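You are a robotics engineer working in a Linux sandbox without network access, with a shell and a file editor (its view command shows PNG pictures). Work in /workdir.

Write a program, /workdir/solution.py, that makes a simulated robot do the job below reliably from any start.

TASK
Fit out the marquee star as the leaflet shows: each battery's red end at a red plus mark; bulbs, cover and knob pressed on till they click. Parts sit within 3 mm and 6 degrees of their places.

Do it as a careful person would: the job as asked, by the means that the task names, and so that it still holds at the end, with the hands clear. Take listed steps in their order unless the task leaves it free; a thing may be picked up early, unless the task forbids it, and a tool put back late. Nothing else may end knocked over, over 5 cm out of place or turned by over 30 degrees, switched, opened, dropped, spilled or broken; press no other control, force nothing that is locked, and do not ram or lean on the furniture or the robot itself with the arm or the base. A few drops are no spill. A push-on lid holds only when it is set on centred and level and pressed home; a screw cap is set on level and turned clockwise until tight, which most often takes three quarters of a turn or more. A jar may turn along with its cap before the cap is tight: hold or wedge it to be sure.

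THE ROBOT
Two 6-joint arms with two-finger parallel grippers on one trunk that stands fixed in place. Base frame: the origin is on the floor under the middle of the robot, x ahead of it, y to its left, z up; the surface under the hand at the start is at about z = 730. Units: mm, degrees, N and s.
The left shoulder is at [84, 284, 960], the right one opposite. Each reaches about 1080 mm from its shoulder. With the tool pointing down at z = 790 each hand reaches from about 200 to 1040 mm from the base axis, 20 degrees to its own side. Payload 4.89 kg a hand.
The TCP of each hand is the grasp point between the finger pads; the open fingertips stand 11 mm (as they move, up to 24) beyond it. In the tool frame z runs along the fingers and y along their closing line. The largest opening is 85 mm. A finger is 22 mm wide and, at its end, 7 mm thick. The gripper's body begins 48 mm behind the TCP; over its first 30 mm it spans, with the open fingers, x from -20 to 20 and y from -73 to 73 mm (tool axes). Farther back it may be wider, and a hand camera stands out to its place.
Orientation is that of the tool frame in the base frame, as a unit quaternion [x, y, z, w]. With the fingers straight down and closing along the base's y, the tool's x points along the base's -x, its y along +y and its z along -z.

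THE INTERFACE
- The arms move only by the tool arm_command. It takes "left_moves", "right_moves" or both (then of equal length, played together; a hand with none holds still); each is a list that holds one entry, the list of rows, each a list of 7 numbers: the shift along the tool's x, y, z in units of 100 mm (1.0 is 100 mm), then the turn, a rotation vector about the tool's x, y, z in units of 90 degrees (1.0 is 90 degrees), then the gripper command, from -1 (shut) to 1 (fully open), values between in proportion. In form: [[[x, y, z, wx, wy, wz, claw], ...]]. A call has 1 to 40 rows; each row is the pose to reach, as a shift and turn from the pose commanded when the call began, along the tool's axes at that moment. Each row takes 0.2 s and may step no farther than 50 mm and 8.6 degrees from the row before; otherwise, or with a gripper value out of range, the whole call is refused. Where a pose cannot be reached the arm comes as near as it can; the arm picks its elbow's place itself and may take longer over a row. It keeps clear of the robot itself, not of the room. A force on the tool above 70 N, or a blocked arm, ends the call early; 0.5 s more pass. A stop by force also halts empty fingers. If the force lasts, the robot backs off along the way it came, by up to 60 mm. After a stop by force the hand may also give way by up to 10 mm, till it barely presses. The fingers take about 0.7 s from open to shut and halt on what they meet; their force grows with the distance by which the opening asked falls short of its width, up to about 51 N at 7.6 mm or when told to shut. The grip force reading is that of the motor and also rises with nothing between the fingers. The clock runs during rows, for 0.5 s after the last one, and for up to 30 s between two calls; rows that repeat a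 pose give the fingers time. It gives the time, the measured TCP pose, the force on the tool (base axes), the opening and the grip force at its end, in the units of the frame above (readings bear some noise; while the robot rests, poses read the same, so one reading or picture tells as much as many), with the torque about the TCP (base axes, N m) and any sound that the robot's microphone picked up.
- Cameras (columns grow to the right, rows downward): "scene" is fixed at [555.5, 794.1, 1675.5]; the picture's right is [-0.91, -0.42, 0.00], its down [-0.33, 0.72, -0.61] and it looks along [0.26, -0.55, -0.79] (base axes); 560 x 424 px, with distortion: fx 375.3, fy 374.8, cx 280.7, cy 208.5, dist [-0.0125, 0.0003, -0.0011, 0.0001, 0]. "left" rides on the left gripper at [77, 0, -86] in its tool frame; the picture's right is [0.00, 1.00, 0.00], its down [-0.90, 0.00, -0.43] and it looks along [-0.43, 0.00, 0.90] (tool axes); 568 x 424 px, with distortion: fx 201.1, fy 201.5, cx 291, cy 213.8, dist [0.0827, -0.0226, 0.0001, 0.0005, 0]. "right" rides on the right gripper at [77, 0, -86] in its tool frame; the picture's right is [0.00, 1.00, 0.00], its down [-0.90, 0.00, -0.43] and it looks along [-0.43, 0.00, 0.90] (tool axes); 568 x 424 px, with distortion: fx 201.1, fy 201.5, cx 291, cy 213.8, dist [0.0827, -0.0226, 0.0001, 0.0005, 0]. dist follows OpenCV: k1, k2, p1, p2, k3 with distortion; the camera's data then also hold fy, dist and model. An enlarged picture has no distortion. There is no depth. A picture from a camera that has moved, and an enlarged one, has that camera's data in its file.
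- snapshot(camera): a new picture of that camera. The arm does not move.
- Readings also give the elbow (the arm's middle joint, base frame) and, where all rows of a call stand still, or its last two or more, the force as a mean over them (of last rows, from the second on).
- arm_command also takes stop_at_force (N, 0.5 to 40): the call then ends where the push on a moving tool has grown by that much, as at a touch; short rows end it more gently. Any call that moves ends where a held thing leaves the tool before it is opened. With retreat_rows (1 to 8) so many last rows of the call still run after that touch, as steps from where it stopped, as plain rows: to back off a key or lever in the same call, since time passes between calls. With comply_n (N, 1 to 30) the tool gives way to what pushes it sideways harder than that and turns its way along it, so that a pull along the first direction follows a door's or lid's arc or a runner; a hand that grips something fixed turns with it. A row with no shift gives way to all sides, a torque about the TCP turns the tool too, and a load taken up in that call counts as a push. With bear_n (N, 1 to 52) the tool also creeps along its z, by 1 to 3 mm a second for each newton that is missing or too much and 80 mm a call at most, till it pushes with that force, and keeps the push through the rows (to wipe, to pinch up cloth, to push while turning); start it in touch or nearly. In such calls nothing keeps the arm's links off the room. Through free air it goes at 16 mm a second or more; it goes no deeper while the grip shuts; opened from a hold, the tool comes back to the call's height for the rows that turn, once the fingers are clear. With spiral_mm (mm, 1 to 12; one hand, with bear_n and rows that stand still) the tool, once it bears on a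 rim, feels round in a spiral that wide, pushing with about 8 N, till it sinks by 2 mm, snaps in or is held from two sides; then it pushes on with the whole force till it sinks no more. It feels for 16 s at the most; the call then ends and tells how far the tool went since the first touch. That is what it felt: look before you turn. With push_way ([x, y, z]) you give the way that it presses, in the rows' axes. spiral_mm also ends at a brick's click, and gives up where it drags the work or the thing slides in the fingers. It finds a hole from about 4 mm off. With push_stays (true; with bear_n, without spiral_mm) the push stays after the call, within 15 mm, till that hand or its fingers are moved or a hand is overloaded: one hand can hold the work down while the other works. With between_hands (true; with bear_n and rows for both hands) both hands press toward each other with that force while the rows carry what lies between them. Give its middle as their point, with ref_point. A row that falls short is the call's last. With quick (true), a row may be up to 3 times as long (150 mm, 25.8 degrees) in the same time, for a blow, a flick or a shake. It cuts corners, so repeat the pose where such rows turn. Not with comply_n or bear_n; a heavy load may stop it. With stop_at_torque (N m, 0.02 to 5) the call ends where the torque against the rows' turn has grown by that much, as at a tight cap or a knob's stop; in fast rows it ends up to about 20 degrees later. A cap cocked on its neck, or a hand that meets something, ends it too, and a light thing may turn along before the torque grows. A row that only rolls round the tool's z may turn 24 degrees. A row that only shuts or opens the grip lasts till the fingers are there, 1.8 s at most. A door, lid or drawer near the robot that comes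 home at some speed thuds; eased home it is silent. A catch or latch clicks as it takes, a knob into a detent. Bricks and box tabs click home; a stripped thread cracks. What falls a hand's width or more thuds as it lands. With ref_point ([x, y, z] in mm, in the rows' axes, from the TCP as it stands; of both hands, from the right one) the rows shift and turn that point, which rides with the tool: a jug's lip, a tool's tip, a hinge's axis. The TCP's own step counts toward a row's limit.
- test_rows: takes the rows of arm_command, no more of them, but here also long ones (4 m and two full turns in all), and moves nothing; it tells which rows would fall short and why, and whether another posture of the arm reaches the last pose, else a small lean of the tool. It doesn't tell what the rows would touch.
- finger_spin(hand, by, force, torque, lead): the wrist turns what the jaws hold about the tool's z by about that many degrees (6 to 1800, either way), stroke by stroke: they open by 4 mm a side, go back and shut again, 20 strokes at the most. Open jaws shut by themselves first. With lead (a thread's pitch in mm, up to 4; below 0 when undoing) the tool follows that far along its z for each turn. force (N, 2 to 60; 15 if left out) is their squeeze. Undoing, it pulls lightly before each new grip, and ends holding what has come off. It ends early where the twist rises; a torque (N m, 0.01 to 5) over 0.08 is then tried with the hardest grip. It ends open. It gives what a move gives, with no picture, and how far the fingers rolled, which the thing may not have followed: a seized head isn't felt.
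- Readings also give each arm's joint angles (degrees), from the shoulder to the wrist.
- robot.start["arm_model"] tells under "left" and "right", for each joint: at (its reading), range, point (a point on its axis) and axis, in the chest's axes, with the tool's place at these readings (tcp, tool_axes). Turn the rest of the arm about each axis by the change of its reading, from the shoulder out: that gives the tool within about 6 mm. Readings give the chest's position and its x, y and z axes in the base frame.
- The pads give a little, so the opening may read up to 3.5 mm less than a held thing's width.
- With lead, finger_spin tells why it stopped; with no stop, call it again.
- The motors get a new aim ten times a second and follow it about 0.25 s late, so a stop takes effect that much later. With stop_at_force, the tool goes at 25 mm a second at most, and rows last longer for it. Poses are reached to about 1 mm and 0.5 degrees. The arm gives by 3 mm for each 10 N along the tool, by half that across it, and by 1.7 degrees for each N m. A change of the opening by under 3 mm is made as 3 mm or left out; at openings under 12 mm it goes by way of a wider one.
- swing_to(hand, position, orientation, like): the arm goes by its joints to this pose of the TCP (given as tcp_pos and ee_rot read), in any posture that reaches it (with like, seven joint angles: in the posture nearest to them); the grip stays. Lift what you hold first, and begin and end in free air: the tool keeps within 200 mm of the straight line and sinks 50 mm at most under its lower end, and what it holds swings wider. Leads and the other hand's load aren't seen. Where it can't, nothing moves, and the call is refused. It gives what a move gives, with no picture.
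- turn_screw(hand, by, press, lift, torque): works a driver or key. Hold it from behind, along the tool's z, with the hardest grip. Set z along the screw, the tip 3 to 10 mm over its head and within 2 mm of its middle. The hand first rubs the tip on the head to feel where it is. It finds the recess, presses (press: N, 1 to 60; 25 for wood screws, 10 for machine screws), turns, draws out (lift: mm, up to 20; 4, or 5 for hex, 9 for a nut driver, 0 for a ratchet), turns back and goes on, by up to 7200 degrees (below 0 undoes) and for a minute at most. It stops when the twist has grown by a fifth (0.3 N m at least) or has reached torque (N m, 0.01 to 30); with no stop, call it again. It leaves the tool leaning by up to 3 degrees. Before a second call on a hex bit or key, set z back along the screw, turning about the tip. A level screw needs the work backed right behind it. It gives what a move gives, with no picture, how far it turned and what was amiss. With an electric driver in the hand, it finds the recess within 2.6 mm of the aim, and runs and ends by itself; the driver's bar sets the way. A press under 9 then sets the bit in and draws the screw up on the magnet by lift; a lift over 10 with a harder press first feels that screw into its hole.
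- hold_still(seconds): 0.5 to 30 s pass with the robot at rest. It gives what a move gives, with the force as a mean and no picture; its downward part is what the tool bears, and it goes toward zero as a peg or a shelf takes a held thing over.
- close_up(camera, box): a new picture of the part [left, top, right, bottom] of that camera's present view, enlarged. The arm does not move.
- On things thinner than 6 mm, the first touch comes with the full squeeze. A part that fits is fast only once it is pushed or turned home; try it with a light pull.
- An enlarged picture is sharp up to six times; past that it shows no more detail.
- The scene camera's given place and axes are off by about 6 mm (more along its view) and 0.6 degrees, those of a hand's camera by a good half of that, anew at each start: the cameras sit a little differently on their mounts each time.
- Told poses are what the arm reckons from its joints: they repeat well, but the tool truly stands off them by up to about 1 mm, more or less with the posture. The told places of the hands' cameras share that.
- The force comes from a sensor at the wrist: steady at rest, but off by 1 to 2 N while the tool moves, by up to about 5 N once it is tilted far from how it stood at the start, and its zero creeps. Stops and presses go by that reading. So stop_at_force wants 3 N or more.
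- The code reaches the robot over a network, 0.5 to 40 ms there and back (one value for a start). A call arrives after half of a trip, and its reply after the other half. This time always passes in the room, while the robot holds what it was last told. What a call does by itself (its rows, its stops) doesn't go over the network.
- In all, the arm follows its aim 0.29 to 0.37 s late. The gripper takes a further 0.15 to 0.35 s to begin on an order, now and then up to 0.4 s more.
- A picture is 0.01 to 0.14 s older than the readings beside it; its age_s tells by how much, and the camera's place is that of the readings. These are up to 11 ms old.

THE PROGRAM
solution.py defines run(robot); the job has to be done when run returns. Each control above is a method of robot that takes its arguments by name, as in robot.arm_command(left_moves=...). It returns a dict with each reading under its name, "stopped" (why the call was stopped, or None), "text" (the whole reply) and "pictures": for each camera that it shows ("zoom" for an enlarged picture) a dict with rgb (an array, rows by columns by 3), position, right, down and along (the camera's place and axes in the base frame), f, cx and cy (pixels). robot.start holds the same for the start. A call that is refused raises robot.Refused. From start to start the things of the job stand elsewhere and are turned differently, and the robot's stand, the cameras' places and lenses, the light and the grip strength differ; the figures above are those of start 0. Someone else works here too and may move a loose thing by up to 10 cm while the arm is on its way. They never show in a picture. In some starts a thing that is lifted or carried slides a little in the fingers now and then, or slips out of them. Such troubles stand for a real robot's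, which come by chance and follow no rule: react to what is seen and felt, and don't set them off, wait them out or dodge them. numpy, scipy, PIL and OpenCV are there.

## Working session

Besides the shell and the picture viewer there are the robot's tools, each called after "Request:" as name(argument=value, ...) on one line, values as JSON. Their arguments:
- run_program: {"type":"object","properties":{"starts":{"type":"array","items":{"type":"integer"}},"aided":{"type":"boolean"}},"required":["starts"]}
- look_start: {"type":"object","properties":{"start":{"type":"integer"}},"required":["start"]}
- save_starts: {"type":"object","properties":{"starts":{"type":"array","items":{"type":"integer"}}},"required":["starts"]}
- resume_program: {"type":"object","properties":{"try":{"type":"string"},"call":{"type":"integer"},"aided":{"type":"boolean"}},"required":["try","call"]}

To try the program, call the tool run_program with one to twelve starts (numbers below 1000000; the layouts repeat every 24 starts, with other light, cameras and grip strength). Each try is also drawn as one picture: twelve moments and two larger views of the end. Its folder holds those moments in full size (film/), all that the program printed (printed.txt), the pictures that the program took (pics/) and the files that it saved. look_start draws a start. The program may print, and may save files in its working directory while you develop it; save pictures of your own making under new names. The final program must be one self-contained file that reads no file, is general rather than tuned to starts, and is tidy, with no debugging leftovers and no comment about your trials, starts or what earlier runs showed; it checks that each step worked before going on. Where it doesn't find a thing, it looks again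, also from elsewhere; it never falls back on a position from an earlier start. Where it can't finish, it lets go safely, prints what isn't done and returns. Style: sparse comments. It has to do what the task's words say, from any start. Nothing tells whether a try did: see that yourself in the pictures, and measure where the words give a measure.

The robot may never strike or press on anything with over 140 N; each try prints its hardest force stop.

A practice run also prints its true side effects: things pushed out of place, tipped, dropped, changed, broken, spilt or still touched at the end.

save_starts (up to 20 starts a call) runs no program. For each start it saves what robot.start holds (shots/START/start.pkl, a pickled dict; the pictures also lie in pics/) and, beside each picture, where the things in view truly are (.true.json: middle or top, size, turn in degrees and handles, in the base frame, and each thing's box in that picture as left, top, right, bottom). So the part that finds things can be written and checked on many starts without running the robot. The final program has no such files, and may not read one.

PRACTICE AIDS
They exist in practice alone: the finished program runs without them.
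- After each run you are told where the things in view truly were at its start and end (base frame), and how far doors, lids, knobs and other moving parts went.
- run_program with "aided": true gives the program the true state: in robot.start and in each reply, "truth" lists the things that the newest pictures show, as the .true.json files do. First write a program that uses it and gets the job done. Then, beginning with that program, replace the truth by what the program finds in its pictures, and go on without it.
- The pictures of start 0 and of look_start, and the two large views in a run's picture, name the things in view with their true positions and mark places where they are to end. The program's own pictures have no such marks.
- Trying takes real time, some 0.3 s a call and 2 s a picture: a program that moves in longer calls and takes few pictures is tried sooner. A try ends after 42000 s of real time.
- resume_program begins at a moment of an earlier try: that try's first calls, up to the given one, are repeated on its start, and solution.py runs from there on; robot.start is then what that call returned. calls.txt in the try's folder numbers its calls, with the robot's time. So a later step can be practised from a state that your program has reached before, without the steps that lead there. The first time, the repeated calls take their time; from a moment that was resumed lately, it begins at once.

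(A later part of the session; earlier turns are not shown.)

```bash
cd /workdir && cat src/a_base.py src/b_outline.py
```

```text
import functools
import itertools
import re

import cv2
import numpy as np
from scipy import ndimage
from scipy.optimize import least_squares
from scipy.spatial.transform import Rotation

X, Y, Z = np.eye(3)
TABLE = 730.0
CAMERA_AT = (77.0, 0.0, -85.7)


class Trouble(Exception):
    """A step did not work."""


class StarMoved(Trouble):
    pass


# ---------------------------------------------------------------- geometry

def unit(v):
    return v / np.linalg.norm(v, axis=-1, keepdims=True)


def turn(axis, degrees):
    return Rotation.from_rotvec(np.asarray(axis, float) * degrees, degrees=True).as_matrix()


def heading(degrees):
    return np.array([np.cos(np.radians(degrees)), np.sin(np.radians(degrees)), 0.0])


def bearing(v):
    return np.degrees(np.arctan2(v[1], v[0]))


def angle(a, b):
    return np.degrees(np.arccos(np.clip(unit(a) @ unit(b), -1, 1)))


def wrap(degrees, period=360):
    return (degrees + period / 2) % period - period / 2


def axes_from(z, x):
    """Right-handed axes with this z and an x as near as possible to the given one."""
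    z = unit(z)
    y = unit(np.cross(z, x))
    return np.column_stack([np.cross(y, z), y, z])


class Pose:
    def __init__(self, p=(0, 0, 0), R=None):
        self.p = np.array(p, float)
        self.R = np.eye(3) if R is None else np.array(R, float)
        self.x, self.y, self.z = self.R.T

    def __matmul__(self, other):
        return Pose(self(other.p), self.R @ other.R)

    def __call__(self, points):
        return np.asarray(points, float) @ self.R.T + self.p

    def inv(self):
        return Pose(-self.R.T @ self.p, self.R.T)

    def shifted(self, by):
        return Pose(self.p + by, self.R)


class View:
    """A picture, with the place of the camera as told and as corrected by its hand's calibration."""

    def __init__(self, picture, arm):
        self.rgb = np.asarray(picture["rgb"], np.uint8)
        self.shades = self.rgb.astype(np.float32) / 255
        axes = axes_from(np.array(picture["along"]), np.array(picture["right"]))
        self.told = Pose(picture["position"] + arm.bias, axes)
        self.f = np.array([picture["f"], picture.get("fy", picture["f"])])
        self.c = np.array([picture["cx"], picture["cy"]])
        self.dist = np.array(picture.get("dist", np.zeros(5)), float)
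        self.arm, self.opening = arm, arm.opening

    def colours(self):
        return Colours(self)

    @property
    def pose(self):
        return self.told @ self.arm.correction

    @property
    def tool(self):
        return self.told @ self.arm.mount.inv()

    def project(self, points):
        pose = self.pose
        q = (np.asarray(points, float) - pose.p) @ pose.R
        depth = np.maximum(q[..., 2], 1.0)
        x, y = q[..., 0] / depth, q[..., 1] / depth
        if self.dist.any():
            k1, k2, p1, p2, k3 = self.dist
            r2 = np.minimum(x * x + y * y, 3.2)
            k = 1 + r2 * (k1 + r2 * (k2 + r2 * k3))
            x, y = x * k + 2 * p1 * x * y + p2 * (r2 + 2 * x * x), y * k + p1 * (r2 + 2 * y * y) + 2 * p2 * x * y
        return np.stack([x, y], -1) * self.f + self.c

    def rays(self, pixels):
        matrix = np.array([[self.f[0], 0, self.c[0]], [0, self.f[1], self.c[1]], [0, 0, 1]])
        xy = cv2.undistortPoints(np.asarray(pixels, float).reshape(-1, 1, 2), matrix, self.dist).reshape(-1, 2)
        return unit(np.column_stack([xy, np.ones(len(xy))]) @ self.pose.R.T)

    def on_level(self, pixels, z):
        rays, eye = self.rays(pixels), self.pose.p
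        return eye + rays * ((z - eye[2]) / rays[:, 2:])

    def scale_at(self, point):
        """Pixels to the mm."""
        return self.f[0] / max((point - self.pose.p) @ self.pose.z, 20)

    def shows(self, pixels, margin=2):
        size = np.array(self.rgb.shape[1::-1])
        return np.all((pixels >= margin) & (pixels <= size - 1 - margin), -1)


# ---------------------------------------------------------------- the arms

class Arm:
    def __init__(self, robot, side):
        self.robot, self.side = robot, side
        self.bias, self.correction, self.white = np.zeros(3), Pose(), np.ones(3, np.float32)
        self.skew, self.claw, self.clicked = np.zeros(3), 1.0, False
        self.part = self.held = self.width = None
        start = self.read(robot.start)
        self.lens = View(start["pictures"][side], self)
        self.mount = Pose(CAMERA_AT, self.pose.R.T @ self.lens.told.R)
        model = start["arm_model"][side]
        point, across = np.array(model["point"]), np.array(model["axis"][1])
        flat = point - np.outer(point @ across, across)
        self.shoulder = point[0] + start["chest position"]
        self.upper, self.fore = np.linalg.norm(flat[3] - flat[1]), np.linalg.norm(flat[4] - flat[3])
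        self.offset = (point[5] - point[0]) @ across
        to_tcp = np.array(model["tcp"]) - point[5]
        self.link = abs(to_tcp @ model["axis"][5])
        self.hand = abs(to_tcp @ model["axis"][6])

    def read(self, reply):
        self.reply = reply
        axes = Rotation.from_quat(reply[self.side + "_ee_rot"]).as_matrix()
        self.pose = Pose(reply[self.side + "_tcp_pos"] + self.bias + self.skew, axes)
        self.opening = reply[self.side + "_opening"]
        self.clicked |= bool(re.search("heard.*(snap|click)", reply.get("text", "")))
        return reply

    def wrist(self, p, z):
        """The wrist's middle, the normal of the arm's plane and the direction of the last link."""
        middle = p - self.hand * z
        out = middle - self.shoulder
        swing = bearing(out) - np.degrees(np.arcsin(np.clip(self.offset / np.hypot(*out[:2]), -1, 1)))
        across = heading(swing + 90)
        return middle, across, unit(np.cross(z, across))

    def roll(self, pose):
        link = self.wrist(pose.p, pose.z)[2]
        return np.degrees(np.arctan2(np.cross(-link, pose.x) @ pose.z, -link @ pose.x))

    def rolled(self, p, z, roll):
        return Pose(p, axes_from(z, -self.wrist(p, z)[2]) @ turn(Z, roll))

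    def slack(self, pose):
        """By how many mm the arm could stretch further."""
        middle, across, link = self.wrist(pose.p, pose.z)
        return self.upper + self.fore - np.linalg.norm(middle - self.link * link - self.offset * across - self.shoulder)

    def reaches(self, pose):
        return 14 < self.slack(pose) < 520 and abs(self.roll(pose)) < 168

    def between(self, a, b, step=40.0):
        """Poses from a to b on a straight line, with the wrist rolling the way its joint allows."""
        roll_a, roll_b = self.roll(a), self.roll(b)
        n = max(1, int(np.ceil(np.linalg.norm(b.p - a.p) / step)))
        while True:
            way = [self.rolled(a.p + s * (b.p - a.p), unit(a.z + s * (b.z - a.z)), roll_a + s * (roll_b - roll_a))
                   for s in np.arange(1, n + 1) / n]
            worst = max(np.degrees(Rotation.from_matrix(u.R.T @ v.R).magnitude()) for u, v in zip([a] + way, way))
            if worst < 8.2:
                return way
            n = max(n + 1, int(np.ceil(n * worst / 8.0)))

    def command(self, poses, **options):
        back = self.pose.inv()
        rows = []
        for pose in poses:
            step = back @ pose
            rows.append([*map(float, step.p / 100), *map(float, Rotation.from_matrix(step.R).as_rotvec(degrees=True) / 90), self.claw])
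        return self.read(self.robot.arm_command(**{self.side + "_moves": [rows]}, **options))

    def go(self, *goals, step=40.0, rest=1, **options):
        """Moves through the goals; tells whether the arm got there without a stop."""
        way = []
        for goal in goals:
            way += self.between(way[-1] if way else self.pose, goal, step)
        way += [way[-1]] * rest
        while way:
            n = 1
            while n < min(40, len(way)) and Rotation.from_matrix(self.pose.R.T @ way[n].R).magnitude() < 2.6:
                n += 1
            if self.command(way[:n], **options)["stopped"]:
                return False
            way = way[n:]
        return True

    def move(self, *goals, **options):
        if not self.go(*goals, **options):
            raise Trouble(self.reply["stopped"])

    def rise(self, mm):
        self.go(self.pose.shifted(mm * Z), step=10, rest=0)

    def bear(self, force, poses):
        self.command(poses, bear_n=force, push_way=list(map(float, -Z @ self.pose.R)))

    def holds(self):
        return self.part is not None and self.opening > self.width - 5

    def set_opening(self, mm):
        self.claw = float(np.clip(mm / 42.5 - 1, -1, 1))

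    def grip(self, mm):
        self.set_opening(mm)
        self.command([self.pose] * 3)

    def viewed(self, picture):
        """Takes in a picture, and brings the readings of the tool in line with the camera's place."""
        view = View(picture, self)
        self.skew = self.skew + view.tool.p - self.pose.p
        self.read(self.reply)
        return view

    def snapshot(self):
        return self.viewed(self.robot.snapshot(camera=self.side)["pictures"][self.side])

    def close_up(self, point, radius):
        """An enlarged picture of the ball of this radius about the point."""
        self.lens.told = self.pose @ self.mount
        pixels = self.lens.project(point + radius * BALL)
        size = np.array(self.lens.rgb.shape[1::-1])
        half = size / 2 * np.clip(np.max(np.ptp(pixels, axis=0) / size), 1 / 6, 0.95)
        middle = np.clip((pixels.min(0) + pixels.max(0)) / 2, half, size - half)
        box = [int(round(v)) for v in (*(middle - half), *(middle + half))]
        return self.viewed(self.robot.close_up(camera=self.side, box=box)["pictures"]["zoom"])

    def aimed(self, point, distance, R, off=0.0):
        """The tool pose with axes R whose camera has the point that far ahead, off degrees above its middle."""
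        ahead = self.mount.R @ turn(X, off) @ Z
        return Pose(point - R @ (self.mount.p + distance * ahead), R)


BALL = unit(np.array([v for v in itertools.product((-1.0, 0.0, 1.0), repeat=3) if any(v)]))


def leaning(way, tilt):
    """Tool axes pointing down and by tilt degrees toward the bearing way, the camera on the side away from it."""
    return turn(Z, way) @ turn(Y, 180 - tilt)


# ---------------------------------------------------------------- shapes and their outlines

def box(xs, ys, zs):
    return np.array(list(itertools.product(xs, ys, zs)), float)


def lathe(profile, n=28):
    """Points of a body turned about z; the profile lists (radius, z)."""
    a = np.arange(n) * 2 * np.pi / n
    return np.concatenate([np.column_stack([r * np.cos(a), r * np.sin(a), np.full(n, z)]) for r, z in profile])


def fingertip(opening):
    """How far the fingertips stand beyond the TCP."""
    return np.sqrt(57.15 ** 2 - (opening / 2 - 5.1) ** 2) - 32.4


def finger_bodies(opening):
    tip, y = fingertip(opening), opening / 2
    bodies = [box((-21, 21), (-30, 30), (-60, -47))]
    for s in (1, -1):
        bodies += [box((-12, 12), (s * (y - 1), s * (y + 9)), (tip - 38, tip + 1)),
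                   box((-9, 9), (s * y, s * (y + 15)), (tip - 38, tip - 5)),
                   np.vstack([box((-16, 16), (s * y, s * (y + 32)), (tip - 38,)), box((-21, 21), (s * 6, s * 72), (-75,))])]
    return bodies


def silhouette(view, bodies, grow=0):
    mask = np.zeros(view.rgb.shape[:2], np.uint8)
    for body in bodies:
        hull = cv2.convexHull(np.clip(view.project(body), -20000, 20000).round().astype(np.int32))
        cv2.fillConvexPoly(mask, hull, 1)
    return cv2.dilate(mask, np.ones((2 * grow + 1,) * 2, np.uint8)) > 0


def behind_fingers(view, grow=2):
    return silhouette(view, [view.tool(body) for body in finger_bodies(view.opening)], grow)


class Outline:
    """The outline of a convex body in a picture whose likeness is high inside the body and low around it."""

    def __init__(self, view, likeness, body, hidden=None, beside=(), least=0.12, seen=None):
        self.view, self.likeness, self.body = view, likeness, body
        self.hidden = behind_fingers(view) if hidden is None else hidden
        self.beside, self.least, self.seen = beside, least, seen

    def match(self, bodies, reach):
        """Looks for the edge within reach mm of where the bodies put it."""
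        view, points = self.view, bodies[self.body]
        pixels = view.project(points)
        self.scale = view.scale_at(points.mean(0))
        hull = cv2.convexHull(pixels.astype(np.float32), returnPoints=False).ravel()
        sides = pixels[np.roll(hull, -1)] - pixels[hull]
        lengths = np.linalg.norm(sides, axis=1) + 1e-9
        ends = np.cumsum(lengths)
        n = int(np.clip(ends[-1] / max(2.5, 1.2 * self.scale), 12, 120))
        along = (np.arange(n) + 0.5) * ends[-1] / n
        k = np.searchsorted(ends, along)
        self.i, self.j, self.s = hull[k], np.roll(hull, -1)[k], 1 - (ends[k] - along)[:, None] / lengths[k, None]
        normal = sides[k, ::-1] * [1, -1] / lengths[k, None]
        spots = self.spots(bodies)
        at = view.project(spots)
        width = int(np.ceil(max(reach * self.scale, 2.0))) + 4
        offsets = np.arange(-width, width + 0.1, 0.5)
        lines = (at[:, None] + offsets[:, None] * normal[:, None]).astype(np.float32)
        likeness, rgb = (cv2.remap(image, lines, None, cv2.INTER_LINEAR, borderMode=cv2.BORDER_REPLICATE)
                         for image in (self.likeness, view.shades))
        drop = -12 * ndimage.gaussian_filter1d(likeness, 4.5, axis=1, order=1, mode="nearest")
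        contrast = 5 * np.linalg.norm(ndimage.gaussian_filter1d(rgb, 1.6, axis=1, order=1, mode="nearest"), axis=2)
        peak = contrast >= ndimage.maximum_filter1d(contrast, 3, axis=1)
        score = np.clip(drop, 0, 0.6) * np.sqrt(np.minimum(contrast, 0.3)) * peak * (1 - 0.6 * (offsets / width) ** 2)
        best, rows = 8 + np.argmax(score[:, 8:-8], axis=1), np.arange(n)
        a, b, c = (contrast[rows, best + d] for d in (-1, 0, 1))
        shift = offsets[best] + 0.5 * np.clip((a - c) / np.minimum(2 * (a - 2 * b + c), -1e-6), -1, 1)
        edge = at + shift[:, None] * normal
        hidden = self.hidden | silhouette(view, [bodies[m] for m in self.beside], 2) if self.beside else self.hidden
        free = view.shows(at) & view.shows(edge)
        for uv in (at, edge):
            uv = np.clip(uv.round().astype(int), 0, np.array(hidden.shape[::-1]) - 1)
            free &= ~hidden[uv[:, 1], uv[:, 0]]
        if self.seen:
            free &= self.seen(spots, view.pose.p)
        good = free & peak[rows, best] & (b > 0.04) & (drop[rows, best] > self.least)
        self.sought = int(free.sum())
        self.i, self.j, self.s, self.normal, self.edge = self.i[good], self.j[good], self.s[good], normal[good], edge[good]

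    def spots(self, bodies):
        points = bodies[self.body]
        return points[self.i] * (1 - self.s) + points[self.j] * self.s

    def misfit(self, bodies):
        return np.sum((self.view.project(self.spots(bodies)) - self.edge) * self.normal, 1) / self.scale


def fit_outlines(outlines, bodies_at, spread, reaches=(4, 2, 1), extra=None, start=None):
    """Finds the numbers x, each within about its spread of zero, for which bodies_at(x) fits the outlines."""
    spread = np.array(spread, float)
    x = np.zeros(len(spread)) if start is None else np.array(start, float)
    for reach in reaches:
        bodies = bodies_at(x)
        for outline in outlines:
            outline.match(bodies, reach)
        matched = [outline for outline in outlines if len(outline.i)]
        soft = max(0.25, reach / 4)

        def residuals(x):
            bodies = bodies_at(x)
            r = np.concatenate([outline.misfit(bodies) for outline in matched] + [[]])
            return np.concatenate([np.sign(r) * soft * np.sqrt(np.log1p((r / soft) ** 2)), x / spread, extra(x) if extra else []])

        x = least_squares(residuals, x, method="lm", max_nfev=12 * (len(x) + 1), xtol=1e-4, ftol=1e-4).x
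    bodies = bodies_at(x)
    for outline in outlines:
        outline.agreed = int(np.sum(np.abs(outline.misfit(bodies)) < max(0.7, 0.8 / outline.scale)))
    return x


def agreement(outlines):
    """The share of the visible outline that lies on an edge."""
    return sum(o.agreed for o in outlines) / max(sum(o.sought for o in outlines), 10)


def nudged(pose, x):
    """The pose shifted by x[:3] mm and turned about its origin by x[3:6] degrees."""
    return Pose(pose.p + x[:3], Rotation.from_rotvec(x[3:6], degrees=True).as_matrix() @ pose.R)
```

```bash
cd /workdir && cat src/c_star.py src/d_parts.py
```

```text
# ---------------------------------------------------------------- the star
# Its frame stands on the table under the middle socket, with x toward the tip opposite the base.

SOCKET_TOP, RIM_TOP, BASE_TOP, BAY_TOP = 21.0, 26.0, 21.8, 28.3
SOCKETS = np.array([[0.0, 0, 0]] + [r * heading(72 * k) for r in (50, 100) for k in range(5)])
SOCKET = lathe([(9.4, 11.8), (9.4, SOCKET_TOP)], 24)
BAY_AT, SHAFT_AT = np.array([-140.0, 35, 0]), np.array([-140.0, -55, 0])
BAY = box((-22, 22), (-31, 31), (BASE_TOP, BAY_TOP)) + BAY_AT
BASE = box((-170, -110), (-100, 100), (0, BASE_TOP))


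def star_polygon(tip, notch):
    return np.array([(notch if k % 2 else tip) * heading(36 * k) for k in range(10)])


def over_rim(spots, eye, star):
    """Which spots inside the star are not hidden by its rim."""
    spots, eye = star.inv()(spots), star.inv()(eye)
    crossing = spots + (eye - spots) * ((RIM_TOP - spots[:, 2:]) / (eye[2] - spots[:, 2:]))
    inner = star_polygon(137, 66.5)[:, :2].astype(np.float32)
    return np.array([cv2.pointPolygonTest(inner, (float(x), float(y)), False) > 0 for x, y, _ in crossing], bool)


class Plan:
    """A map of the table seen from above: rows run along x, columns along y."""

    def __init__(self, xs, ys, cell):
        self.cell, self.corner = cell, np.array([xs[0], ys[0]], float)
        x, y = np.meshgrid(np.arange(*xs, cell), np.arange(*ys, cell), indexing="ij")
        self.xy = np.stack([x, y], -1).astype(float)
        self.shape = x.shape

    def index(self, points):
        ij = np.round((np.asarray(points)[..., :2] - self.corner) / self.cell).astype(int)
        return np.clip(ij[..., 0], 0, self.shape[0] - 1), np.clip(ij[..., 1], 0, self.shape[1] - 1)

    def polygon(self, points, convex=True):
        corners = np.round((np.asarray(points)[:, 1::-1] - self.corner[::-1]) / self.cell * 8).astype(np.int32)
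        mask = np.zeros(self.shape, np.uint8)
        cv2.fillPoly(mask, [cv2.convexHull(corners) if convex else corners], 1, shift=3)
        return mask > 0

    def seen(self, view, z, image=None):
        """The picture laid on the level z, and where it shows that level."""
        points = np.dstack([self.xy, np.full(self.shape, z)])
        pixels = view.project(points).astype(np.float32)
        u, v = pixels[..., 0], pixels[..., 1]
        valid = view.shows(pixels) & (unit(points - view.pose.p) @ view.pose.z > 0.5)
        valid &= cv2.remap(behind_fingers(view, 5).astype(np.uint8), u, v, cv2.INTER_NEAREST) == 0
        return cv2.remap(view.rgb if image is None else image, u, v, cv2.INTER_LINEAR), valid


def star_template(yaw):
    plan, pose = Plan((-200, 201), (-200, 201), 4), Pose(R=turn(Z, yaw))
    pale = plan.polygon(pose(star_polygon(125, 62)), False) | plan.polygon(pose(BASE))
    around = ndimage.binary_dilation(pale, iterations=6) & ~ndimage.binary_dilation(pale, iterations=1)
    dark = plan.polygon(pose(BAY))
    for at in SOCKETS:
        dark |= plan.polygon(pose(SOCKET + at))
    pale &= ~dark
    return (pale / pale.sum() - 0.5 * dark / dark.sum() - 0.5 * around / around.sum()).astype(np.float32)


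def spot_star(view):
    """The star's rough pose by its pale face and base."""
    plan = Plan((450, 1300), (-550, 750), 4)
    rgb, valid = plan.seen(view, TABLE + 15)
    if valid.sum() < 3000:
        return None
    low = rgb.min(2).astype(np.float32)
    pale = np.where(valid, np.clip(low / np.percentile(low[valid], 97), 0.45, 0.8) - 0.6, -0.05).astype(np.float32) / 0.35
    best = (0.3, None)
    for yaw in range(-180, 180, 4):
        _, score, _, (j, i) = cv2.minMaxLoc(cv2.filter2D(pale, -1, star_template(yaw), borderType=cv2.BORDER_CONSTANT))
        if score > best[0]:
            best = (score, Pose([*plan.xy[i, j], TABLE], turn(Z, yaw)))
    return best[1]


def darkness(view):
    value = view.rgb.max(2).astype(np.float32)
    return 1 - value / np.percentile(value, 85)


def star_bodies(star):
    return [star(SOCKET + at) for at in SOCKETS] + [star(BAY)]


def star_outlines(view, star, filled=(), covered=False):
    """Outlines of the empty sockets and of the open battery bay."""
    dark, hidden, eye = darkness(view), behind_fingers(view, 4), view.pose.p
    outlines = [Outline(view, dark, k, hidden, seen=lambda spots, eye: over_rim(spots, eye, star))
                for k in range(len(SOCKETS)) if k not in filled and view.shows(view.project(star(SOCKETS[k] + 15 * Z)))]
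    return outlines + ([] if covered else [Outline(view, dark, len(SOCKETS), hidden)])


def slid(star, x):
    return Pose(star.p + x[:3], turn(Z, x[3]) @ star.R)


def calibrate(arm, views, star):
    """Fits the mount of the arm's camera and the star's pose to views from all round; gives the star and the agreement."""
    outlines = [o for view in views for o in star_outlines(view, star)]

    def bodies_at(x):
        arm.correction = nudged(Pose(), x[4:])
        return star_bodies(slid(star, x))

    x = fit_outlines(outlines, bodies_at, [20, 20, 3, 5, 4, 4, 4, 0.5, 0.5, 0.5], (9, 6, 3, 1.5, 1))
    return slid(star, x), agreement(outlines)


def white_of(views, star):
    """The colour cast of a camera, from the star's white base."""
    spots = star(box((-160, -140, -125), (-35, -25, -15, 80), (BASE_TOP,)))
    shades = []
    for view in views:
        pixels = view.project(spots)
        u, v = pixels[view.shows(pixels)].round().astype(int).T
        rgb = cv2.blur(view.rgb, (5, 5))[v, u].astype(np.float32)
        rgb = rgb[(rgb.max(1) < 250) & (rgb.min(1) > 100)]
        shades += list(rgb / rgb.mean(1, keepdims=True))
    return np.median(shades, 0) if shades else np.ones(3, np.float32)


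# ---------------------------------------------------------------- colours

def chroma(rgb):
    share = np.asarray(rgb, np.float32)
    share = share / (share.sum(-1, keepdims=True) + 12)
    red, green, blue = np.moveaxis(share, -1, 0)
    return (red - green) * 0.707 + 1j * (red + green - 2 * blue) * 0.408


WOOD, MAT = chroma((177, 149, 112)), chroma((97, 82, 77))
# Each paint with its range of tones, in degrees round from the wood's tone.
PAINTS = {"yellow": ((205, 178, 67), 12, 50), "green": ((82, 158, 89), 60, 132), "teal": ((72, 166, 170), 134, 167),
          "blue": ((71, 126, 202), 168, 198), "purple": ((113, 81, 154), 200, 250), "pink": ((228, 140, 177), 252, 305),
          "red": ((184, 60, 57), 306, 331), "orange": ((213, 121, 69), 332, 351)}


class Colours:
    def __init__(self, view):
        rgb = cv2.GaussianBlur(view.rgb.astype(np.float32), (0, 0), 0.6) / view.arm.white
        self.chroma, self.value = chroma(rgb), rgb.mean(2)
        self.free = ~behind_fingers(view, 3)
        tone = np.degrees(np.angle(self.chroma / WOOD - 0.5)) % 360
        self.masks = {}
        for paint, (_, low, high) in PAINTS.items():
            mask = (tone >= low - 1) & (tone < high + 1) & (self.strength(paint) > 0.45) & (self.value > 22) & self.free
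            self.masks[paint] = cv2.morphologyEx(mask.astype(np.uint8), cv2.MORPH_OPEN, np.ones((3, 3), np.uint8)) > 0

    def strength(self, paint):
        full = chroma(PAINTS[paint][0])
        ground = WOOD * np.clip((full / WOOD).real, 0, 1)
        return ((self.chroma - ground) / (full - ground)).real

    def likeness(self, paints):
        maps = []
        for paint in paints:
            aside = np.abs(((self.chroma - WOOD / 2) / (chroma(PAINTS[paint][0]) - WOOD / 2)).imag)
            maps.append(np.clip(self.strength(paint) - 1.5 * np.maximum(aside - 0.25, 0), -0.3, 1))
        return np.max(maps, 0).astype(np.float32)

    def mask(self, paints):
        mask = np.any([self.masks[paint] for paint in paints], 0).astype(np.uint8)
        return ndimage.binary_fill_holes(cv2.morphologyEx(mask, cv2.MORPH_CLOSE, np.ones((3, 3), np.uint8)))

    def grounds(self):
        """Where the picture shows wood (1) or a dark mat (2)."""
        tint = cv2.blur(np.dstack([self.chroma.real, self.chroma.imag]), (3, 3)) @ np.array([1, 1j]) / WOOD
        wood = (np.abs(np.angle(tint, deg=True)) < 11) & (np.abs(tint) > 0.55) & (np.abs(tint) < 1.5) & self.free
        bright = np.percentile(self.value[wood], 70) if wood.sum() > 500 else 170
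        mat = (np.abs(tint - MAT / WOOD) < 0.33) & (self.value < 0.76 * bright) & (self.value > 0.2 * bright)
        return np.where(mat, 2, wood).astype(np.uint8)


# ---------------------------------------------------------------- the parts
# A part's z is its axis: from a bulb's stem to its dome, from the knob's hole to its top, toward a battery's red end.

class Kind:
    def __init__(self, name, body, thickness, stem=()):
        self.name, self.body, self.thickness = name, body, thickness
        self.pieces = [body] + list(stem)
        self.solid = np.vstack(self.pieces)
        self.middle = (body.min(0) + body.max(0)) / 2


def rounded_box(half_x, half_y, height, r):
    ball = lathe([(r * np.cos(a), r * np.sin(a)) for a in np.radians([-75, -30, 0, 30, 75])], 8)
    return (box((r - half_x, half_x - r), (r - half_y, half_y - r), (r - 0.3, height - r))[:, None] + ball).reshape(-1, 3)


BULB = Kind("bulb", lathe([(13, 0), (13.85, 1), (13.85, 16.5), (12.7, 20.3), (9.9, 23.6), (5.5, 26), (1, 27)]), (9.5, 19),
            [lathe([(5.5, 0), (5.5, -8), (3.3, -11)], 12)])
KNOB = Kind("knob", lathe([(11, 0), (11, 16.1), (9.5, 18)]), (6, 16))
BATTERY = Kind("battery", lathe([(5.5, -24.7), (7, -23.2), (7, 23.2), (5.5, 24.7)], 20), (4, 9.4))
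COVER = Kind("cover", rounded_box(34.5, 25.6, 19.3, 3), (12, 40))
SORTS = [(BULB, (paint,)) for paint in ("yellow", "red", "blue", "orange", "purple", "green")] + [
    (BATTERY, ("blue", "red")), (KNOB, ("pink",)), (COVER, ("teal",))]


class Part:
    """A loose part: first only spotted, with a pose once it has been fitted to close views."""

    def __init__(self, sort, at, rating=0.0):
        self.sort, (self.kind, self.paints) = sort, sort
        self.at, self.rating, self.pose = np.array(at, float), rating, None
        self.failures, self.blocked = 0, []

    def put(self, pose):
        self.pose, self.at = pose, pose(self.kind.middle)


def spots_of(view, sort):
    """The middles (pixels) of the patches that are as thick as a part of this sort, each with its thickness."""
    kind, paints = sort
    mask = view.colours.mask(paints[:1])
    labels, _ = ndimage.label(mask)
    inside = cv2.distanceTransform(mask.astype(np.uint8), cv2.DIST_L2, 5)
    found = []
    for label, window in enumerate(ndimage.find_objects(labels), 1):
        v, u = np.nonzero(labels[window] == label)
        pixels = np.column_stack([u + window[1].start, v + window[0].start])
        if len(pixels) < 20 or view.rays(pixels[:1])[0, 2] > -0.3:
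            continue
        scale = view.scale_at(view.on_level(pixels.mean(0), TABLE + 20)[0])
        radius = (inside[pixels[:, 1], pixels[:, 0]] + 0.3) / scale
        span = 17.5 if kind is BULB else 60
        left = np.ones(len(pixels), bool)
        while left.any():
            k = np.argmax(radius * left)
            if not kind.thickness[0] <= radius[k] <= kind.thickness[1]:
                break
            distance = np.linalg.norm(pixels - pixels[k], axis=1) / scale
            found.append((pixels[distance < span].mean(0), radius[k]))
            left &= distance > 1.25 * span
    return found


def painted_at(view, sort, at):
    """Whether the view has the sort's paint about this point; None if it does not show the point."""
    ball = at + 16 * BALL
    near = silhouette(view, [ball])
    if (at - view.pose.p) @ view.pose.z < 40 or not view.shows(view.project(ball)).all() or not view.colours.free[near].all():
        return None
    return bool(view.colours.mask(sort[1][:1])[near].mean() > 0.03)


def meeting(views, pixels):
    """The point nearest to the rays through these pixels, and by how much they miss it."""
    rays = [view.rays(uv)[0] for view, uv in zip(views, pixels)]
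    across = [np.eye(3) - np.outer(ray, ray) for ray in rays]
    point = np.linalg.lstsq(sum(across), sum(a @ view.pose.p for a, view in zip(across, views)), rcond=None)[0]
    return point, max(np.linalg.norm(a @ (point - view.pose.p)) for a, view in zip(across, views))


def overlap(view, mask, body):
    """How well the body's silhouette covers the mask about it, from 0 to 1."""
    pixels = view.project(body)
    pad = 7 * view.scale_at(body.mean(0))
    (u0, v0), (u1, v1) = np.clip([pixels.min(0) - pad, pixels.max(0) + pad], 0, mask.shape[::-1]).astype(int)
    if min(u1 - u0, v1 - v0) < 3:
        return 0.0
    drawn = np.zeros((v1 - v0, u1 - u0), np.uint8)
    cv2.fillConvexPoly(drawn, cv2.convexHull(np.clip(pixels - (u0, v0), -9999, 9999).round().astype(np.int32)), 1)
    drawn, seen = (drawn > 0) & view.colours.free[v0:v1, u0:u1], mask[v0:v1, u0:u1]
    return np.sum(drawn & seen) / max(np.sum(drawn | seen), 1)


def part_outline(view, sort, body=0, **options):
    others = view.colours.mask([paint for paint in PAINTS if paint not in sort[1] + ("yellow", "orange")])
    hidden = ~view.colours.free | (cv2.morphologyEx(others.astype(np.uint8), cv2.MORPH_OPEN, np.ones((9, 9), np.uint8)) > 0)
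    return Outline(view, view.colours.likeness(sort[1]), body, hidden, **options)


def refine(views, sort, pose, spread, reaches=(3, 1.5, 1)):
    """The pose fitted to the part's outline in the views, and the agreement."""
    kind = sort[0]
    outlines = [part_outline(view, sort) for view in views]
    about, back = pose @ Pose(kind.middle), Pose(-kind.middle)
    x = fit_outlines(outlines, lambda x: [(nudged(about, x) @ back)(kind.body)], spread, reaches)
    return nudged(about, x) @ back, agreement(outlines)


def attitudes(kind):
    if kind is COVER:
        return [turn(Z, yaw) @ lean for yaw in range(0, 180, 10) for lean in (np.eye(3), turn(X, 90), turn(Y, 90))]
    rings = [(0, 360), (30, 45), (60, 30), (90, 15), (120, 30), (150, 45), (180, 360)]
    return [turn(Z, yaw) @ turn(Y, tilt) for tilt, step in rings for yaw in range(0, 360, step)]


def measure(views, sort, at):
    """The pose of the part that is seen at this point, or None if no such part fits there."""
    kind, paints = sort
    patch = np.array([0, 0, -6.5]) if kind is BATTERY else kind.middle - (kind is BULB) * Z
    masks = [view.colours.mask(paints) for view in views]

    def cover(pose):
        return np.mean([overlap(view, mask, pose(kind.body)) for view, mask in zip(views, masks)])

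    guesses = sorted((Pose(at - R @ patch, R) for R in attitudes(kind)), key=cover, reverse=True)
    tried, best = [], (0.0, None)
    for guess in guesses[:14]:
        if len(tried) < 3 and all(angle(guess.z, other.z) > 40 for other in tried):
            tried.append(guess)
            pose, agreed = refine(views, sort, guess, [8, 8, 8, 30, 30, 30], (4, 3, 1.5, 1))
            covered = cover(pose)
            if agreed > 0.5 and covered > 0.6 and agreed + covered > best[0]:
                best = (agreed + covered, pose)
            if best[0] > 1.8 and kind is not KNOB:
                break
    return best[1]


def parts_in(views):
    """The parts that both close views show."""
    parts = []
    for sort in SORTS:
        first, second = (spots_of(view, sort) for view in views[:2])
        for spot, _ in first:
            pairs = [meeting(views[:2], (spot, other)) for other, _ in second]
            pairs = [(miss, at) for at, miss in pairs if miss < 6 and TABLE - 5 < at[2] < TABLE + 55]
            if pairs:
                parts.append(Part(sort, min(pairs, key=lambda pair: pair[0])[1]))
    return parts


def hole_shown(view, pose):
    """Whether the knob's end that faces the camera has the hole, and which end that is (-1 for the pose's bottom)."""
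    facing = unit(view.pose.p - pose(KNOB.middle)) @ pose.z
    if abs(facing) < 0.45:
        return None, 0
    end = 18.0 if facing > 0 else 0.0
    value = cv2.blur(view.colours.value, (3, 3))
    middle, ring = (cv2.remap(value, view.project(pose(lathe([(r, end) for r in radii], 16)))[None].astype(np.float32), None,
                              cv2.INTER_LINEAR) for radii in ((1, 2, 3, 4), (7,)))
    return np.percentile(middle, 10) < 0.9 * np.percentile(ring, 30), np.sign(facing)
```

```bash
cd /workdir && cat src/e_desk.py src/f_plan.py src/dev.py
```

```text
# ---------------------------------------------------------------- the table and what stands on it

BOARD_TOP, RACK_TOP, CLUTTER_TOP, TALL = 9.0, 20.0, 24.0, 900.0
MARGINS = (0, 2, 4, 6, 10, 16)


def disc(radius):
    return cv2.getStructuringElement(cv2.MORPH_ELLIPSE, (2 * radius + 1,) * 2)


def grown(mask, cells):
    change = cv2.dilate if cells > 0 else cv2.erode
    return change(mask.astype(np.uint8), disc(abs(cells))) > 0


def patches(mask, least):
    labels, _ = ndimage.label(mask)
    sizes = np.bincount(labels.ravel())
    return [labels == k for k in np.argsort(-sizes) if k and sizes[k] >= least]


class Desk(Plan):
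    def __init__(self):
        super().__init__((300, 1450), (-900, 1000), 2)
        self.top = self.boards = self.racks = self.bare = np.zeros(self.shape, bool)
        self.fixed = np.zeros(self.shape, np.float32)

    def oblong(self, mask):
        (x, y), size, yaw = cv2.minAreaRect(self.xy[mask].astype(np.float32))
        return self.polygon(cv2.boxPoints(((x, y), size, yaw)))

    def star_area(self, star):
        return self.polygon(star(star_polygon(146, 71)), False) | self.polygon(star(BASE))

    def learn(self, views, star):
        """Finds the table top, the boards with their racks, and what stands high."""
        wood, mat, rack, beside_rack, pale, seen = np.zeros((6, *self.shape), bool)
        for view in views:
            grounds = view.colours.grounds()
            ground, valid = self.seen(view, TABLE, grounds)
            wood |= valid & (ground == 1)
            seen |= valid
            white = (np.abs(view.colours.chroma) < 0.04) & (view.colours.value > 90)
            pale |= valid & (self.seen(view, TABLE, white.astype(np.uint8))[0] > 0)
            ground, valid = self.seen(view, TABLE + BOARD_TOP, grounds)
            mat |= valid & (ground == 2)
            ground, valid = self.seen(view, TABLE + RACK_TOP, grounds)
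            rack |= valid & (ground == 1)
            beside_rack |= valid & (ground == 2)
        own = self.star_area(star)
        level = grown(grown(grown(grown(wood | mat | own, 2), -2), -8), 8)
        top = next((patch for patch in patches(level, 20000) if patch[self.index(star.p)]), None)
        if top is None:
            raise Trouble("the table top was not seen")
        x, y = self.xy[..., 0], self.xy[..., 1]
        front = np.median(x[top.argmax(0), 0][top.any(0)])
        near = top[(x[:, 0] > front + 20) & (x[:, 0] < front + 260)]
        right, left = np.median(y[0, near.argmax(1)]), np.median(y[0, ::-1][near[:, ::-1].argmax(1)])
        self.top = (x > front) & (y > right) & (y < left) & (x < x[top].max())
        self.boards = np.zeros(self.shape, bool)
        for patch in patches(grown(grown(mat & self.top & (x < front + 400) & ~grown(own, 4), -3), 3), 5000):
            self.boards |= grown(self.oblong(patch), 1)
        self.racks = np.zeros(self.shape, bool)
        for patch in patches(grown(grown(rack & ~beside_rack & ~mat & grown(self.boards, -2), -2), 2), 150):
            self.racks |= self.oblong(patch)
        self.racks &= ~grown(beside_rack, -1)
        self.bare = self.top & np.where(self.boards, mat, wood)
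        behind = self.top & (x > star.p[0] + 100) & ~grown(own | self.boards, 6)
        self.fixed = np.where(behind & grown(grown(~self.bare, -1), 1) & (x > front + 440), CLUTTER_TOP, 0).astype(np.float32)
        for patch in patches(grown(grown(grown(grown(pale & ~wood & behind, 2), -2), -6), 6), 2500):
            slope = np.cumsum(np.maximum.accumulate(grown(patch, 3), 0), 0) * self.cell * 1.2
            self.fixed = np.maximum(self.fixed, np.where(slope > 0, slope + 6, 0).astype(np.float32))
            self.top = self.top & (slope == 0)
        self.fixed[((y < right - 10) | (y > left + 10)) & (x > front + 330) | (x > front + 680)] = TALL

    def revise(self, views):
        """Close views show the racks more exactly."""
        seen = [self.seen(view, TABLE + RACK_TOP, view.colours.grounds()) for view in views]
        wood = np.all([valid & (ground == 1) for ground, valid in seen], 0) & grown(self.boards, -4)
        mat = np.any([valid & (ground == 2) for ground, valid in seen], 0)
        self.racks = (self.racks | grown(grown(wood, -3), 3)) & ~grown(grown(mat, -1), 1)

    def ground(self, point):
        return TABLE + BOARD_TOP * self.boards[self.index(point)]

    def relief(self, star, bodies):
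        """The heights of everything, with the star and these convex bodies."""
        height = np.maximum(self.fixed, np.where(self.racks, RACK_TOP, BOARD_TOP * self.boards)).astype(np.float32)
        rim = self.polygon(star(star_polygon(146, 71)), False)
        height[rim] = RIM_TOP
        height[self.polygon(star(star_polygon(135, 65.5)), False)] = 12
        height += TABLE
        shaft = lathe([(3, BASE_TOP), (3, 34)], 8) + SHAFT_AT
        for body in [star(BASE), star(shaft)] + star_bodies(star) + list(bodies):
            levels = np.linspace(body[:, 2].mean(), body[:, 2].max(), 4)
            for low, high in zip([0, *levels[1:3]], levels[1:]):
                area = self.polygon(body[body[:, 2] >= low])
                height[area] = np.maximum(height[area], high)
        return Relief(self, height)


class Relief:
    def __init__(self, plan, height):
        self.plan = plan
        self.heights = np.stack([cv2.dilate(height, disc(margin // plan.cell)) for margin in MARGINS])

    def gaps(self, points):
        i, j = self.plan.index(points)
        return points[:, 2] - self.heights[:, i, j]

    def room(self, points):
        """About how many mm of room the points have; a gap from above counts for more, as heights are known well."""
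        return np.minimum(np.array(MARGINS)[:, None] + 1.0, 2.5 * self.gaps(points)).max(0).min()

    def lift(self, points):
        """By how much the points have to rise to pass well over everything."""
        return max(0.0, 14 - self.gaps(points)[-1].min(), TABLE + 42 - points[:, 2].min())


@functools.lru_cache(None)
def hand_points(opening):
    """Points on the gripper and its camera, in the tool's frame."""
    tip, y = fingertip(opening), opening / 2
    back = tip - np.arange(3, 40, 4.0)
    finger = np.vstack([box(np.linspace(-11, 11, 7), (y + 0.5, y + 3.5, y + 7), (tip,)),
                        box((-11, 11), (y + 0.5, y + 3.5, y + 7), back),
                        box((-7.5, -2.5, 2.5, 7.5), (y + 10, y + 13), back[1:] + 1),
                        box((-15, 0, 15), y + np.arange(0, 16, 5), (tip - 38, tip - 50)),
                        box((-12, 0, 12), y + np.arange(20, 34, 6), (tip - 44, tip - 54)),
                        box((-21, 21), np.linspace(6, y + 14, 6), (tip - 62, -60, -80)),
                        box((-15, 15), (y + 38, 70), (-55, -80))])
    camera = np.vstack([box((x,), (-19, -6, 6, 19), (z,)) for x, z in ((62, -89), (76, -83), (91, -77), (97, -92), (103, -106))])
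    return np.vstack([finger, finger * (1, -1, 1), camera, lathe([(41, z) for z in (-97, -125, -160, -200)], 16)])


def arm_points(arm, pose, opening):
    middle, across, link = arm.wrist(pose.p, pose.z)
    joint = middle - arm.link * link
    forearm = joint - arm.offset * across
    joints = np.array([middle, joint, (joint + forearm) / 2, forearm - 0.2 * arm.offset * across])
    return np.vstack([pose(hand_points(round(opening))), (joints[:, None] + 58 * BALL).reshape(-1, 3)])


# ---------------------------------------------------------------- seats and grips

ARM_COLOURS = ("red", "blue", "orange", "purple", "green")
SLOT_X = 11.5
GAP = 4.5
# How far above its seat a part is clear of it, and how far above it the part is let go.
ENTRY = {BULB: 12.5, BATTERY: 10.5, KNOB: 15.5, COVER: 10.5}
STANDOFF = {BULB: 2.8, BATTERY: 3.4, KNOB: 4.5, COVER: 3.2}
# Where round its seat a part is tried in turn, in the star's axes.
CROSS = np.array([(0, 0), (1, 0), (-1, 0), (0, 1), (0, -1)])
SEARCH = {BULB: 3 * CROSS, KNOB: 2 * CROSS, BATTERY: [(0, y) for y in (0, 1.2, -1.2, 2.4, -2.4)],
          COVER: 1.2 * np.vstack([CROSS, [(1, 1), (-1, -1), (1, -1), (-1, 1)]])}


class Seat:
    def __init__(self, name, sort, pose, socket=None):
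        self.name, self.sort, self.kind, self.pose, self.socket = name, sort, sort[0], pose, socket
        self.done = False


def leaflet_steps(colours, plus_sides):
    """The seats in the star's frame, step by step."""
    bulbs = [Seat(f"{place} {paint} bulb", (BULB, (paint,)), Pose(at + (SOCKET_TOP + 2) * Z), k) for k, (at, paint, place) in
             enumerate(zip(SOCKETS, colours, ["middle"] + ["inner"] * 5 + ["outer"] * 5))]
    batteries = [Seat(f"{place} battery", (BATTERY, ("blue", "red")),
                      Pose(BAY_AT + (x, -0.5 * side, BASE_TOP + 7), axes_from(side * Y, -Z)))
                 for place, x, side in zip(("far", "near"), (SLOT_X, -SLOT_X), plus_sides)]
    knob = Seat("knob", (KNOB, ("pink",)), Pose(SHAFT_AT + BASE_TOP * Z))
    cover = Seat("cover", (COVER, ("teal",)), Pose(BAY_AT + BASE_TOP * Z, turn(Z, 90)))
    return [bulbs[:1], bulbs[1:6], bulbs[6:], batteries, [knob, cover]]


def plus_sides(views, star):
    """Toward which side of the star the red plus mark lies in the far and in the near slot."""
    def redness(x, y):
        spots = star(box((x - 3, x + 3), (y - 3, y + 3), (BASE_TOP,)) + BAY_AT)
        pixels = [(view, view.project(spots).round().astype(int)) for view in views]
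        return sum(view.colours.strength("red")[uv[:, 1], uv[:, 0]].mean() for view, uv in pixels if view.shows(uv).all())
    return [1 if redness(x, 19) > redness(x, -19) else -1 for x in (SLOT_X, -SLOT_X)]


class Grip:
    """The tool's pose in a part's frame: tilted from the part's axis, with the fingertips depth mm past a point on it."""

    def __init__(self, width, height, tilt, depth, flip=False, cost=0.0, spin=0):
        R = leaning(spin, tilt) @ turn(Z, 180 * flip)
        self.tool = Pose(height * Z - (fingertip(width) - depth) * R[:, 2], R)
        self.width, self.cost = width, cost


def seating_grips(kind):
    """Grips in which a part can go into its seat."""
    if kind is BATTERY:
        return [Grip(14, 0, tilt, 2.6 - abs(tilt - 90) / 12, flip, abs(tilt - 90) / 4) for tilt in (90, 78, 102) for flip in (0, 1)]
    if kind is COVER:
        return [Grip(width, 10, tilt, 3 - tilt / 8, cost=cost + tilt / 8, spin=spin)
                for width, spin, cost in ((51, 0, 0), (69, 90, 1.5)) for tilt in (0, 15)]
    width = 27.5 if kind is BULB else 22
    return [Grip(width, 11, 35, 5), Grip(width, 11, 25, 5, cost=0.5)]


def moving_grips(kind):
    """Grips in which a part can be laid down elsewhere."""
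    if kind not in (BULB, KNOB):
        return seating_grips(kind)
    width = 27.5 if kind is BULB else 22
    return [Grip(width, 9, tilt, depth - abs(tilt - 90) / 15, flip, (5.5 - depth) / 3 + abs(tilt - 90) / 50)
            for tilt in (90, 70, 110, 55, 125) for depth in (5.5, 3) for flip in (0, 1)] + [
        Grip(width, 11, tilt, 5, cost=0.5) for tilt in (0, 20, 35)] + [Grip(width, 8, 145, 4, flip, 1) for flip in (0, 1)]


def alike(kind, pose, step=12):
    """The poses in which a part looks the same."""
    if kind is COVER:
        return [pose, pose @ Pose(R=turn(Z, 180))]
    level = Pose(pose.p, axes_from(pose.z, -Z if abs(pose.z[2]) < 0.99 else X))
    return [level @ Pose(R=turn(Z, spin)) for spin in range(0, 360, step)]


def posture_cost(arm, pose):
    """Grows toward the ends of the arm's reach; None beyond them or with the fingers too flat."""
    if pose.z[2] > -0.4 or abs(pose.y[2]) > 0.45 or not arm.reaches(pose):
        return None
    return 4 * abs(pose.y[2]) + max(0, 50 - arm.slack(pose)) / 30 + max(0, abs(arm.roll(pose)) - 120) / 60


def best_pose(arm, poses, opening, relief, enough=7):
    """The pose with the most room and the easiest posture: (cost, room, pose), or None."""
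    best = None
    for pose in poses:
        cost = posture_cost(arm, pose)
        if cost is not None and (best is None or cost - enough < best[0]):
            room = relief.room(arm_points(arm, pose, opening))
            cost -= min(room, enough) + min(room, 17) / 20
            if best is None or cost < best[0]:
                best = (cost, room, pose)
    return best


def seat_poses(seat, star):
    pose = star @ seat.pose
    return [pose] if seat.kind is BATTERY else alike(seat.kind, pose)


def seating(arm, seat, star, tool, width, relief):
    """The best tool pose for setting in a part that is held with the tool so placed in its frame."""
    poses = [(pose @ tool).shifted(STANDOFF[seat.kind] * Z) for pose in seat_poses(seat, star)]
    best = best_pose(arm, poses, width + 4, relief)
    return best if best and best[1] > -6 else None


def picking(arm, part, grip, relief):
    """The best tool pose for taking a part, other than those in which the fingers have met something."""
    poses = [pose @ grip.tool for pose in alike(part.kind, part.pose)]
    poses = [pose for pose in poses if all(angle(pose.z, old.z) > 8 or 8 < angle(pose.y, old.y) < 172 for old in part.blocked)]
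    return best_pose(arm, poses, min(85, grip.width + 2 * GAP), relief)


def fingering(arm, point, relief):
    """A tool pose in which the shut fingertips rest on the point, or None."""
    options = []
    for tilt, way in itertools.product((0, 15, 25, 35, 45), range(0, 360, 15)):
        R = leaning(way, tilt)
        pose = Pose(point - R @ (10 * (tilt > 0), 0, fingertip(0) - 0.4 * (tilt > 0)), R)
        cost = posture_cost(arm, pose)
        if cost is not None:
            options.append((cost + tilt / 30 + angle(pose.y, arm.pose.y) / 100, len(options), pose))
    return next((pose for _, _, pose in sorted(options) if relief.room(arm_points(arm, pose, 0)) > 3), None)


def squared(kind, held):
    """A part's pose in the tool's frame once the pads have squared it between them."""
    R = axes_from(held.z * (1, 0, 1), Z if kind is BATTERY else np.cross(Y, held.z))
    if kind is COVER:
        R = min((R @ turn(Z, spin) for spin in (0, 90, 180, 270)), key=lambda R: angle(R[:, 0], held.x))
    return Pose(held(kind.middle) * (1, 0, 1) - R @ kind.middle, R)


def resting(kind, spot, yaw, upright):
    """The pose of a part that rests on the ground at this spot."""
    if upright:
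        return Pose(spot, turn(Z, yaw))
    R = axes_from(heading(yaw), -Z)
    return Pose(spot + kind.body[:, 0].max() * Z - R @ kind.middle, R)


import pickle as _pk, traceback as _tb, sys as _sys, time as _time, io as _io, zlib as _zl, os as _os, glob as _gl
np.set_printoptions(precision=2, suppress=True, linewidth=200)
_F = open('log.txt', 'w') if 'runs' in _os.getcwd() else _sys.stdout
_print = print
def log(*a): _print(*a, file=_F, flush=True)
def print(*a): log('  !!', '[%d v%d]' % (_N[0], len(_LOG)), *a); _print(str(a[0])[:90])
_LOG, _N, _JOB, _STATES = [], [0], [], {}
def keep(tag, v, **kw):
    _LOG.append(dict(tag=tag, png=cv2.imencode('.jpg', v.rgb, [cv2.IMWRITE_JPEG_QUALITY, 95, cv2.IMWRITE_JPEG_SAMPLING_FACTOR, cv2.IMWRITE_JPEG_SAMPLING_FACTOR_444])[1], told=(v.told.p, v.told.R), f=v.f, c=v.c, dist=v.dist, side=v.arm.side,
                     opening=v.opening, mount=(v.arm.mount.p, v.arm.mount.R), white=v.arm.white, call=_N[0], bias=v.arm.bias,
                     corr=(v.arm.correction.p, v.arm.correction.R), **kw))
    return v
class _Robot:
    def __init__(s, r): s._r, s.start, s.Refused, s.truth = r, r.start, r.Refused, r.start.get('truth')
    def __getattr__(s, n):
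        def f(**kw):
            _N[0] += 1
            out = getattr(s._r, n)(**kw)
            s.truth = out.get('truth') or s.truth
            s.t = out.get('t') or s.__dict__.get('t')
            if n == 'arm_command':
                extra = [l[:230].replace("the force on the tool changed by as much as was asked; the commanded pose now lies on the row's line, as far along as the tool got", 'touch') for l in out['text'].split('\n') if l and not l.startswith(('t:', 'left_', 'right_', 'chest', 'left joints', 'right joints', 'truth'))]
                fr = _sys._getframe(1); arm = fr.f_locals['self']
                while fr.f_code.co_name in ('command', 'go', 'grip', 'move', 'rise', 'bear', 'travel'): fr = fr.f_back
                name, L = fr.f_code.co_name, fr.f_locals
                p = np.array(out[arm.side + '_tcp_pos']) + arm.bias + arm.skew; F = np.array(out[arm.side + '_wrist_force'])
                ref = {'set_in': 'home', 'pick': 'tool', 'touch': 'pose', 'lay_down': 'goal'}.get(name)
                if 'stop_at_force' in kw and ref: log('    [%d] %s %s F%s %s' % (_N[0], name, np.round(p - L[ref].p, 1), F, [e for e in extra if not e.endswith('touch')] or ''))
                elif 'bear_n' in kw: log('    [%d] bear %s h %.1f F%s %s' % (_N[0], kw['bear_n'], L.get('height', 0) - (L.get('before', p[2]) - p[2]), F, extra or ''))
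                elif extra or out['stopped']: log('    [%d] t=%.0f %s %s' % (_N[0], out['t'], name, extra))
            return out
        return f
def _wrap(name):
    old = getattr(Arm, name)
    def f(self, *a, **k):
        p0 = self.pose; v = old(self, *a, **k); j = _JOB[0]
        return keep(_sys._getframe(1).f_code.co_name, v, args=a, truth=self.robot.truth, star=j.star and (j.star.p, j.star.R), done=[s.name for s in j.seated()])
    setattr(Arm, name, f)
_wrap('snapshot'); _wrap('close_up')
_G = globals()
class _P(_pk.Pickler):
    def persistent_id(s, o):
        if isinstance(o, _Robot): return 'robot'
        if isinstance(o, type) and _G.get(o.__name__) is o and o.__name__ != 'Rotation': return o.__name__
        if isinstance(o, Kind): return o.name.upper()
def dump_job(job):
    b = _io.BytesIO(); xy, job.desk.xy = job.desk.xy, None
    for arm in job.arms: arm.reply = {k: v for k, v in arm.reply.items() if k != 'pictures'}; arm.lens.shades = None; arm.lens.rgb = arm.lens.rgb * 0
    _P(b).dump(job); job.desk.xy = xy
    return _zl.compress(b.getvalue(), 1)
def load_job(data, robot):
    class _U(_pk.Unpickler):
        def persistent_load(s, n): return robot if n == 'robot' else _G[n]
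    job = _U(_io.BytesIO(_zl.decompress(data))).load(); job.desk.xy = Desk().xy
    return job
_init = Job.__init__
def _ji(self, robot):
    _JOB.append(self); _init(self, robot)
Job.__init__ = _ji
def checkpoint(self, name):
    log('== %s [call %d, view %d]' % (name, _N[0], len(_LOG))); _STATES[_N[0]] = dump_job(self)
_fill = Job.fill
def _jf(self, seat):
    checkpoint(self, seat.name); return _fill(self, seat)
Job.fill = _jf
def _after(name, f):
    old = getattr(Job, name)
    def g(self, *a, **k):
        box = {}
        def prof(fr, ev, arg):
            if ev == 'return' and fr.f_code is old.__code__: box.update(fr.f_locals)
            return prof if fr.f_code is old.__code__ else None
        def tr(fr, ev, arg):
            if fr.f_code is old.__code__: fr.f_trace_lines = False; return prof
        prev = _sys.gettrace(); _sys.settrace(tr); r = None
        try: r = old(self, *a, **k); return r
        finally:
            _sys.settrace(prev)
            try: log('  %s v%d' % (name, len(_LOG)), *f(self, box, r))
            except Exception as e: log('  %s ?' % name, repr(e)[:50])
    setattr(Job, name, g)
R1 = lambda v: np.round(v, 1)
_after('check_hold', lambda s, L, r: (R1(L['x']), R1(L['agreed'] * 100), L['arm'].opening))
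_after('choose_pick', lambda s, L, r: (L['part'].at.round(), L['part'].pose.z, r and (r[0].side, r[3], r[2].z, R1(L['least']), R1(L['relief'].room(arm_points(r[0], r[2], r[1].width + 9))))))
_after('pick', lambda s, L, r: (R1(L['shift']), R1(L['agreed'] * 100), L['arm'].opening))
_after('track_star', lambda s, L, r: (R1(L['x']), R1(agreement(L['outlines']) * 100), sum(o.agreed for o in L['outlines'])))
_after('choose_rest', lambda s, L, r: (r.p.round(), r.z, R1(L['least'])))
_after('drag', lambda s, L, r: (L['way'],))
_after('calibrate', lambda s, L, r: (L['arm'].side, R1(L['agreed'] * 100), L['arm'].bias, L['arm'].white, len(L['views'])))
_insp = Job.inspect
def _ins(self, part):
    at = part.at.round(); r = _insp(self, part)
    if not r: log('  inspect v%d FAILED' % len(_LOG), part.paints, at)
    return r
Job.inspect = _ins
_adv = Job.advance
def _ja(self, seat):
    _STATES[_N[0]] = dump_job(self); return _adv(self, seat)
Job.advance = _ja
_run = run
def run(robot):
    t = _time.time()
    r = _Robot(robot)
    try:
        if robot.start['t'] > 1:
            name, call = open('/workdir/resume.txt').read().split()
            _N[0] = int(call)
            job = load_job(_pk.load(open(_gl.glob('/workdir/runs/%s*/states.pkl' % name)[0], 'rb'))[int(call)], r)
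            _JOB.append(job); Job.prepare = lambda self: None
            Job.__init__ = lambda self, robot: (self.__dict__.update(job.__dict__), _JOB.__setitem__(0, self)) and None
        _run(r)
    except Exception: log(_tb.format_exc()); _print(_tb.format_exc()[-500:])
    finally:
        print('real %d cpu %d views %d' % (_time.time() - t, _time.process_time(), len(_LOG)))
        _pk.dump(_LOG, open('views.pkl', 'wb')); _pk.dump(_STATES, open('states.pkl', 'wb'))
```

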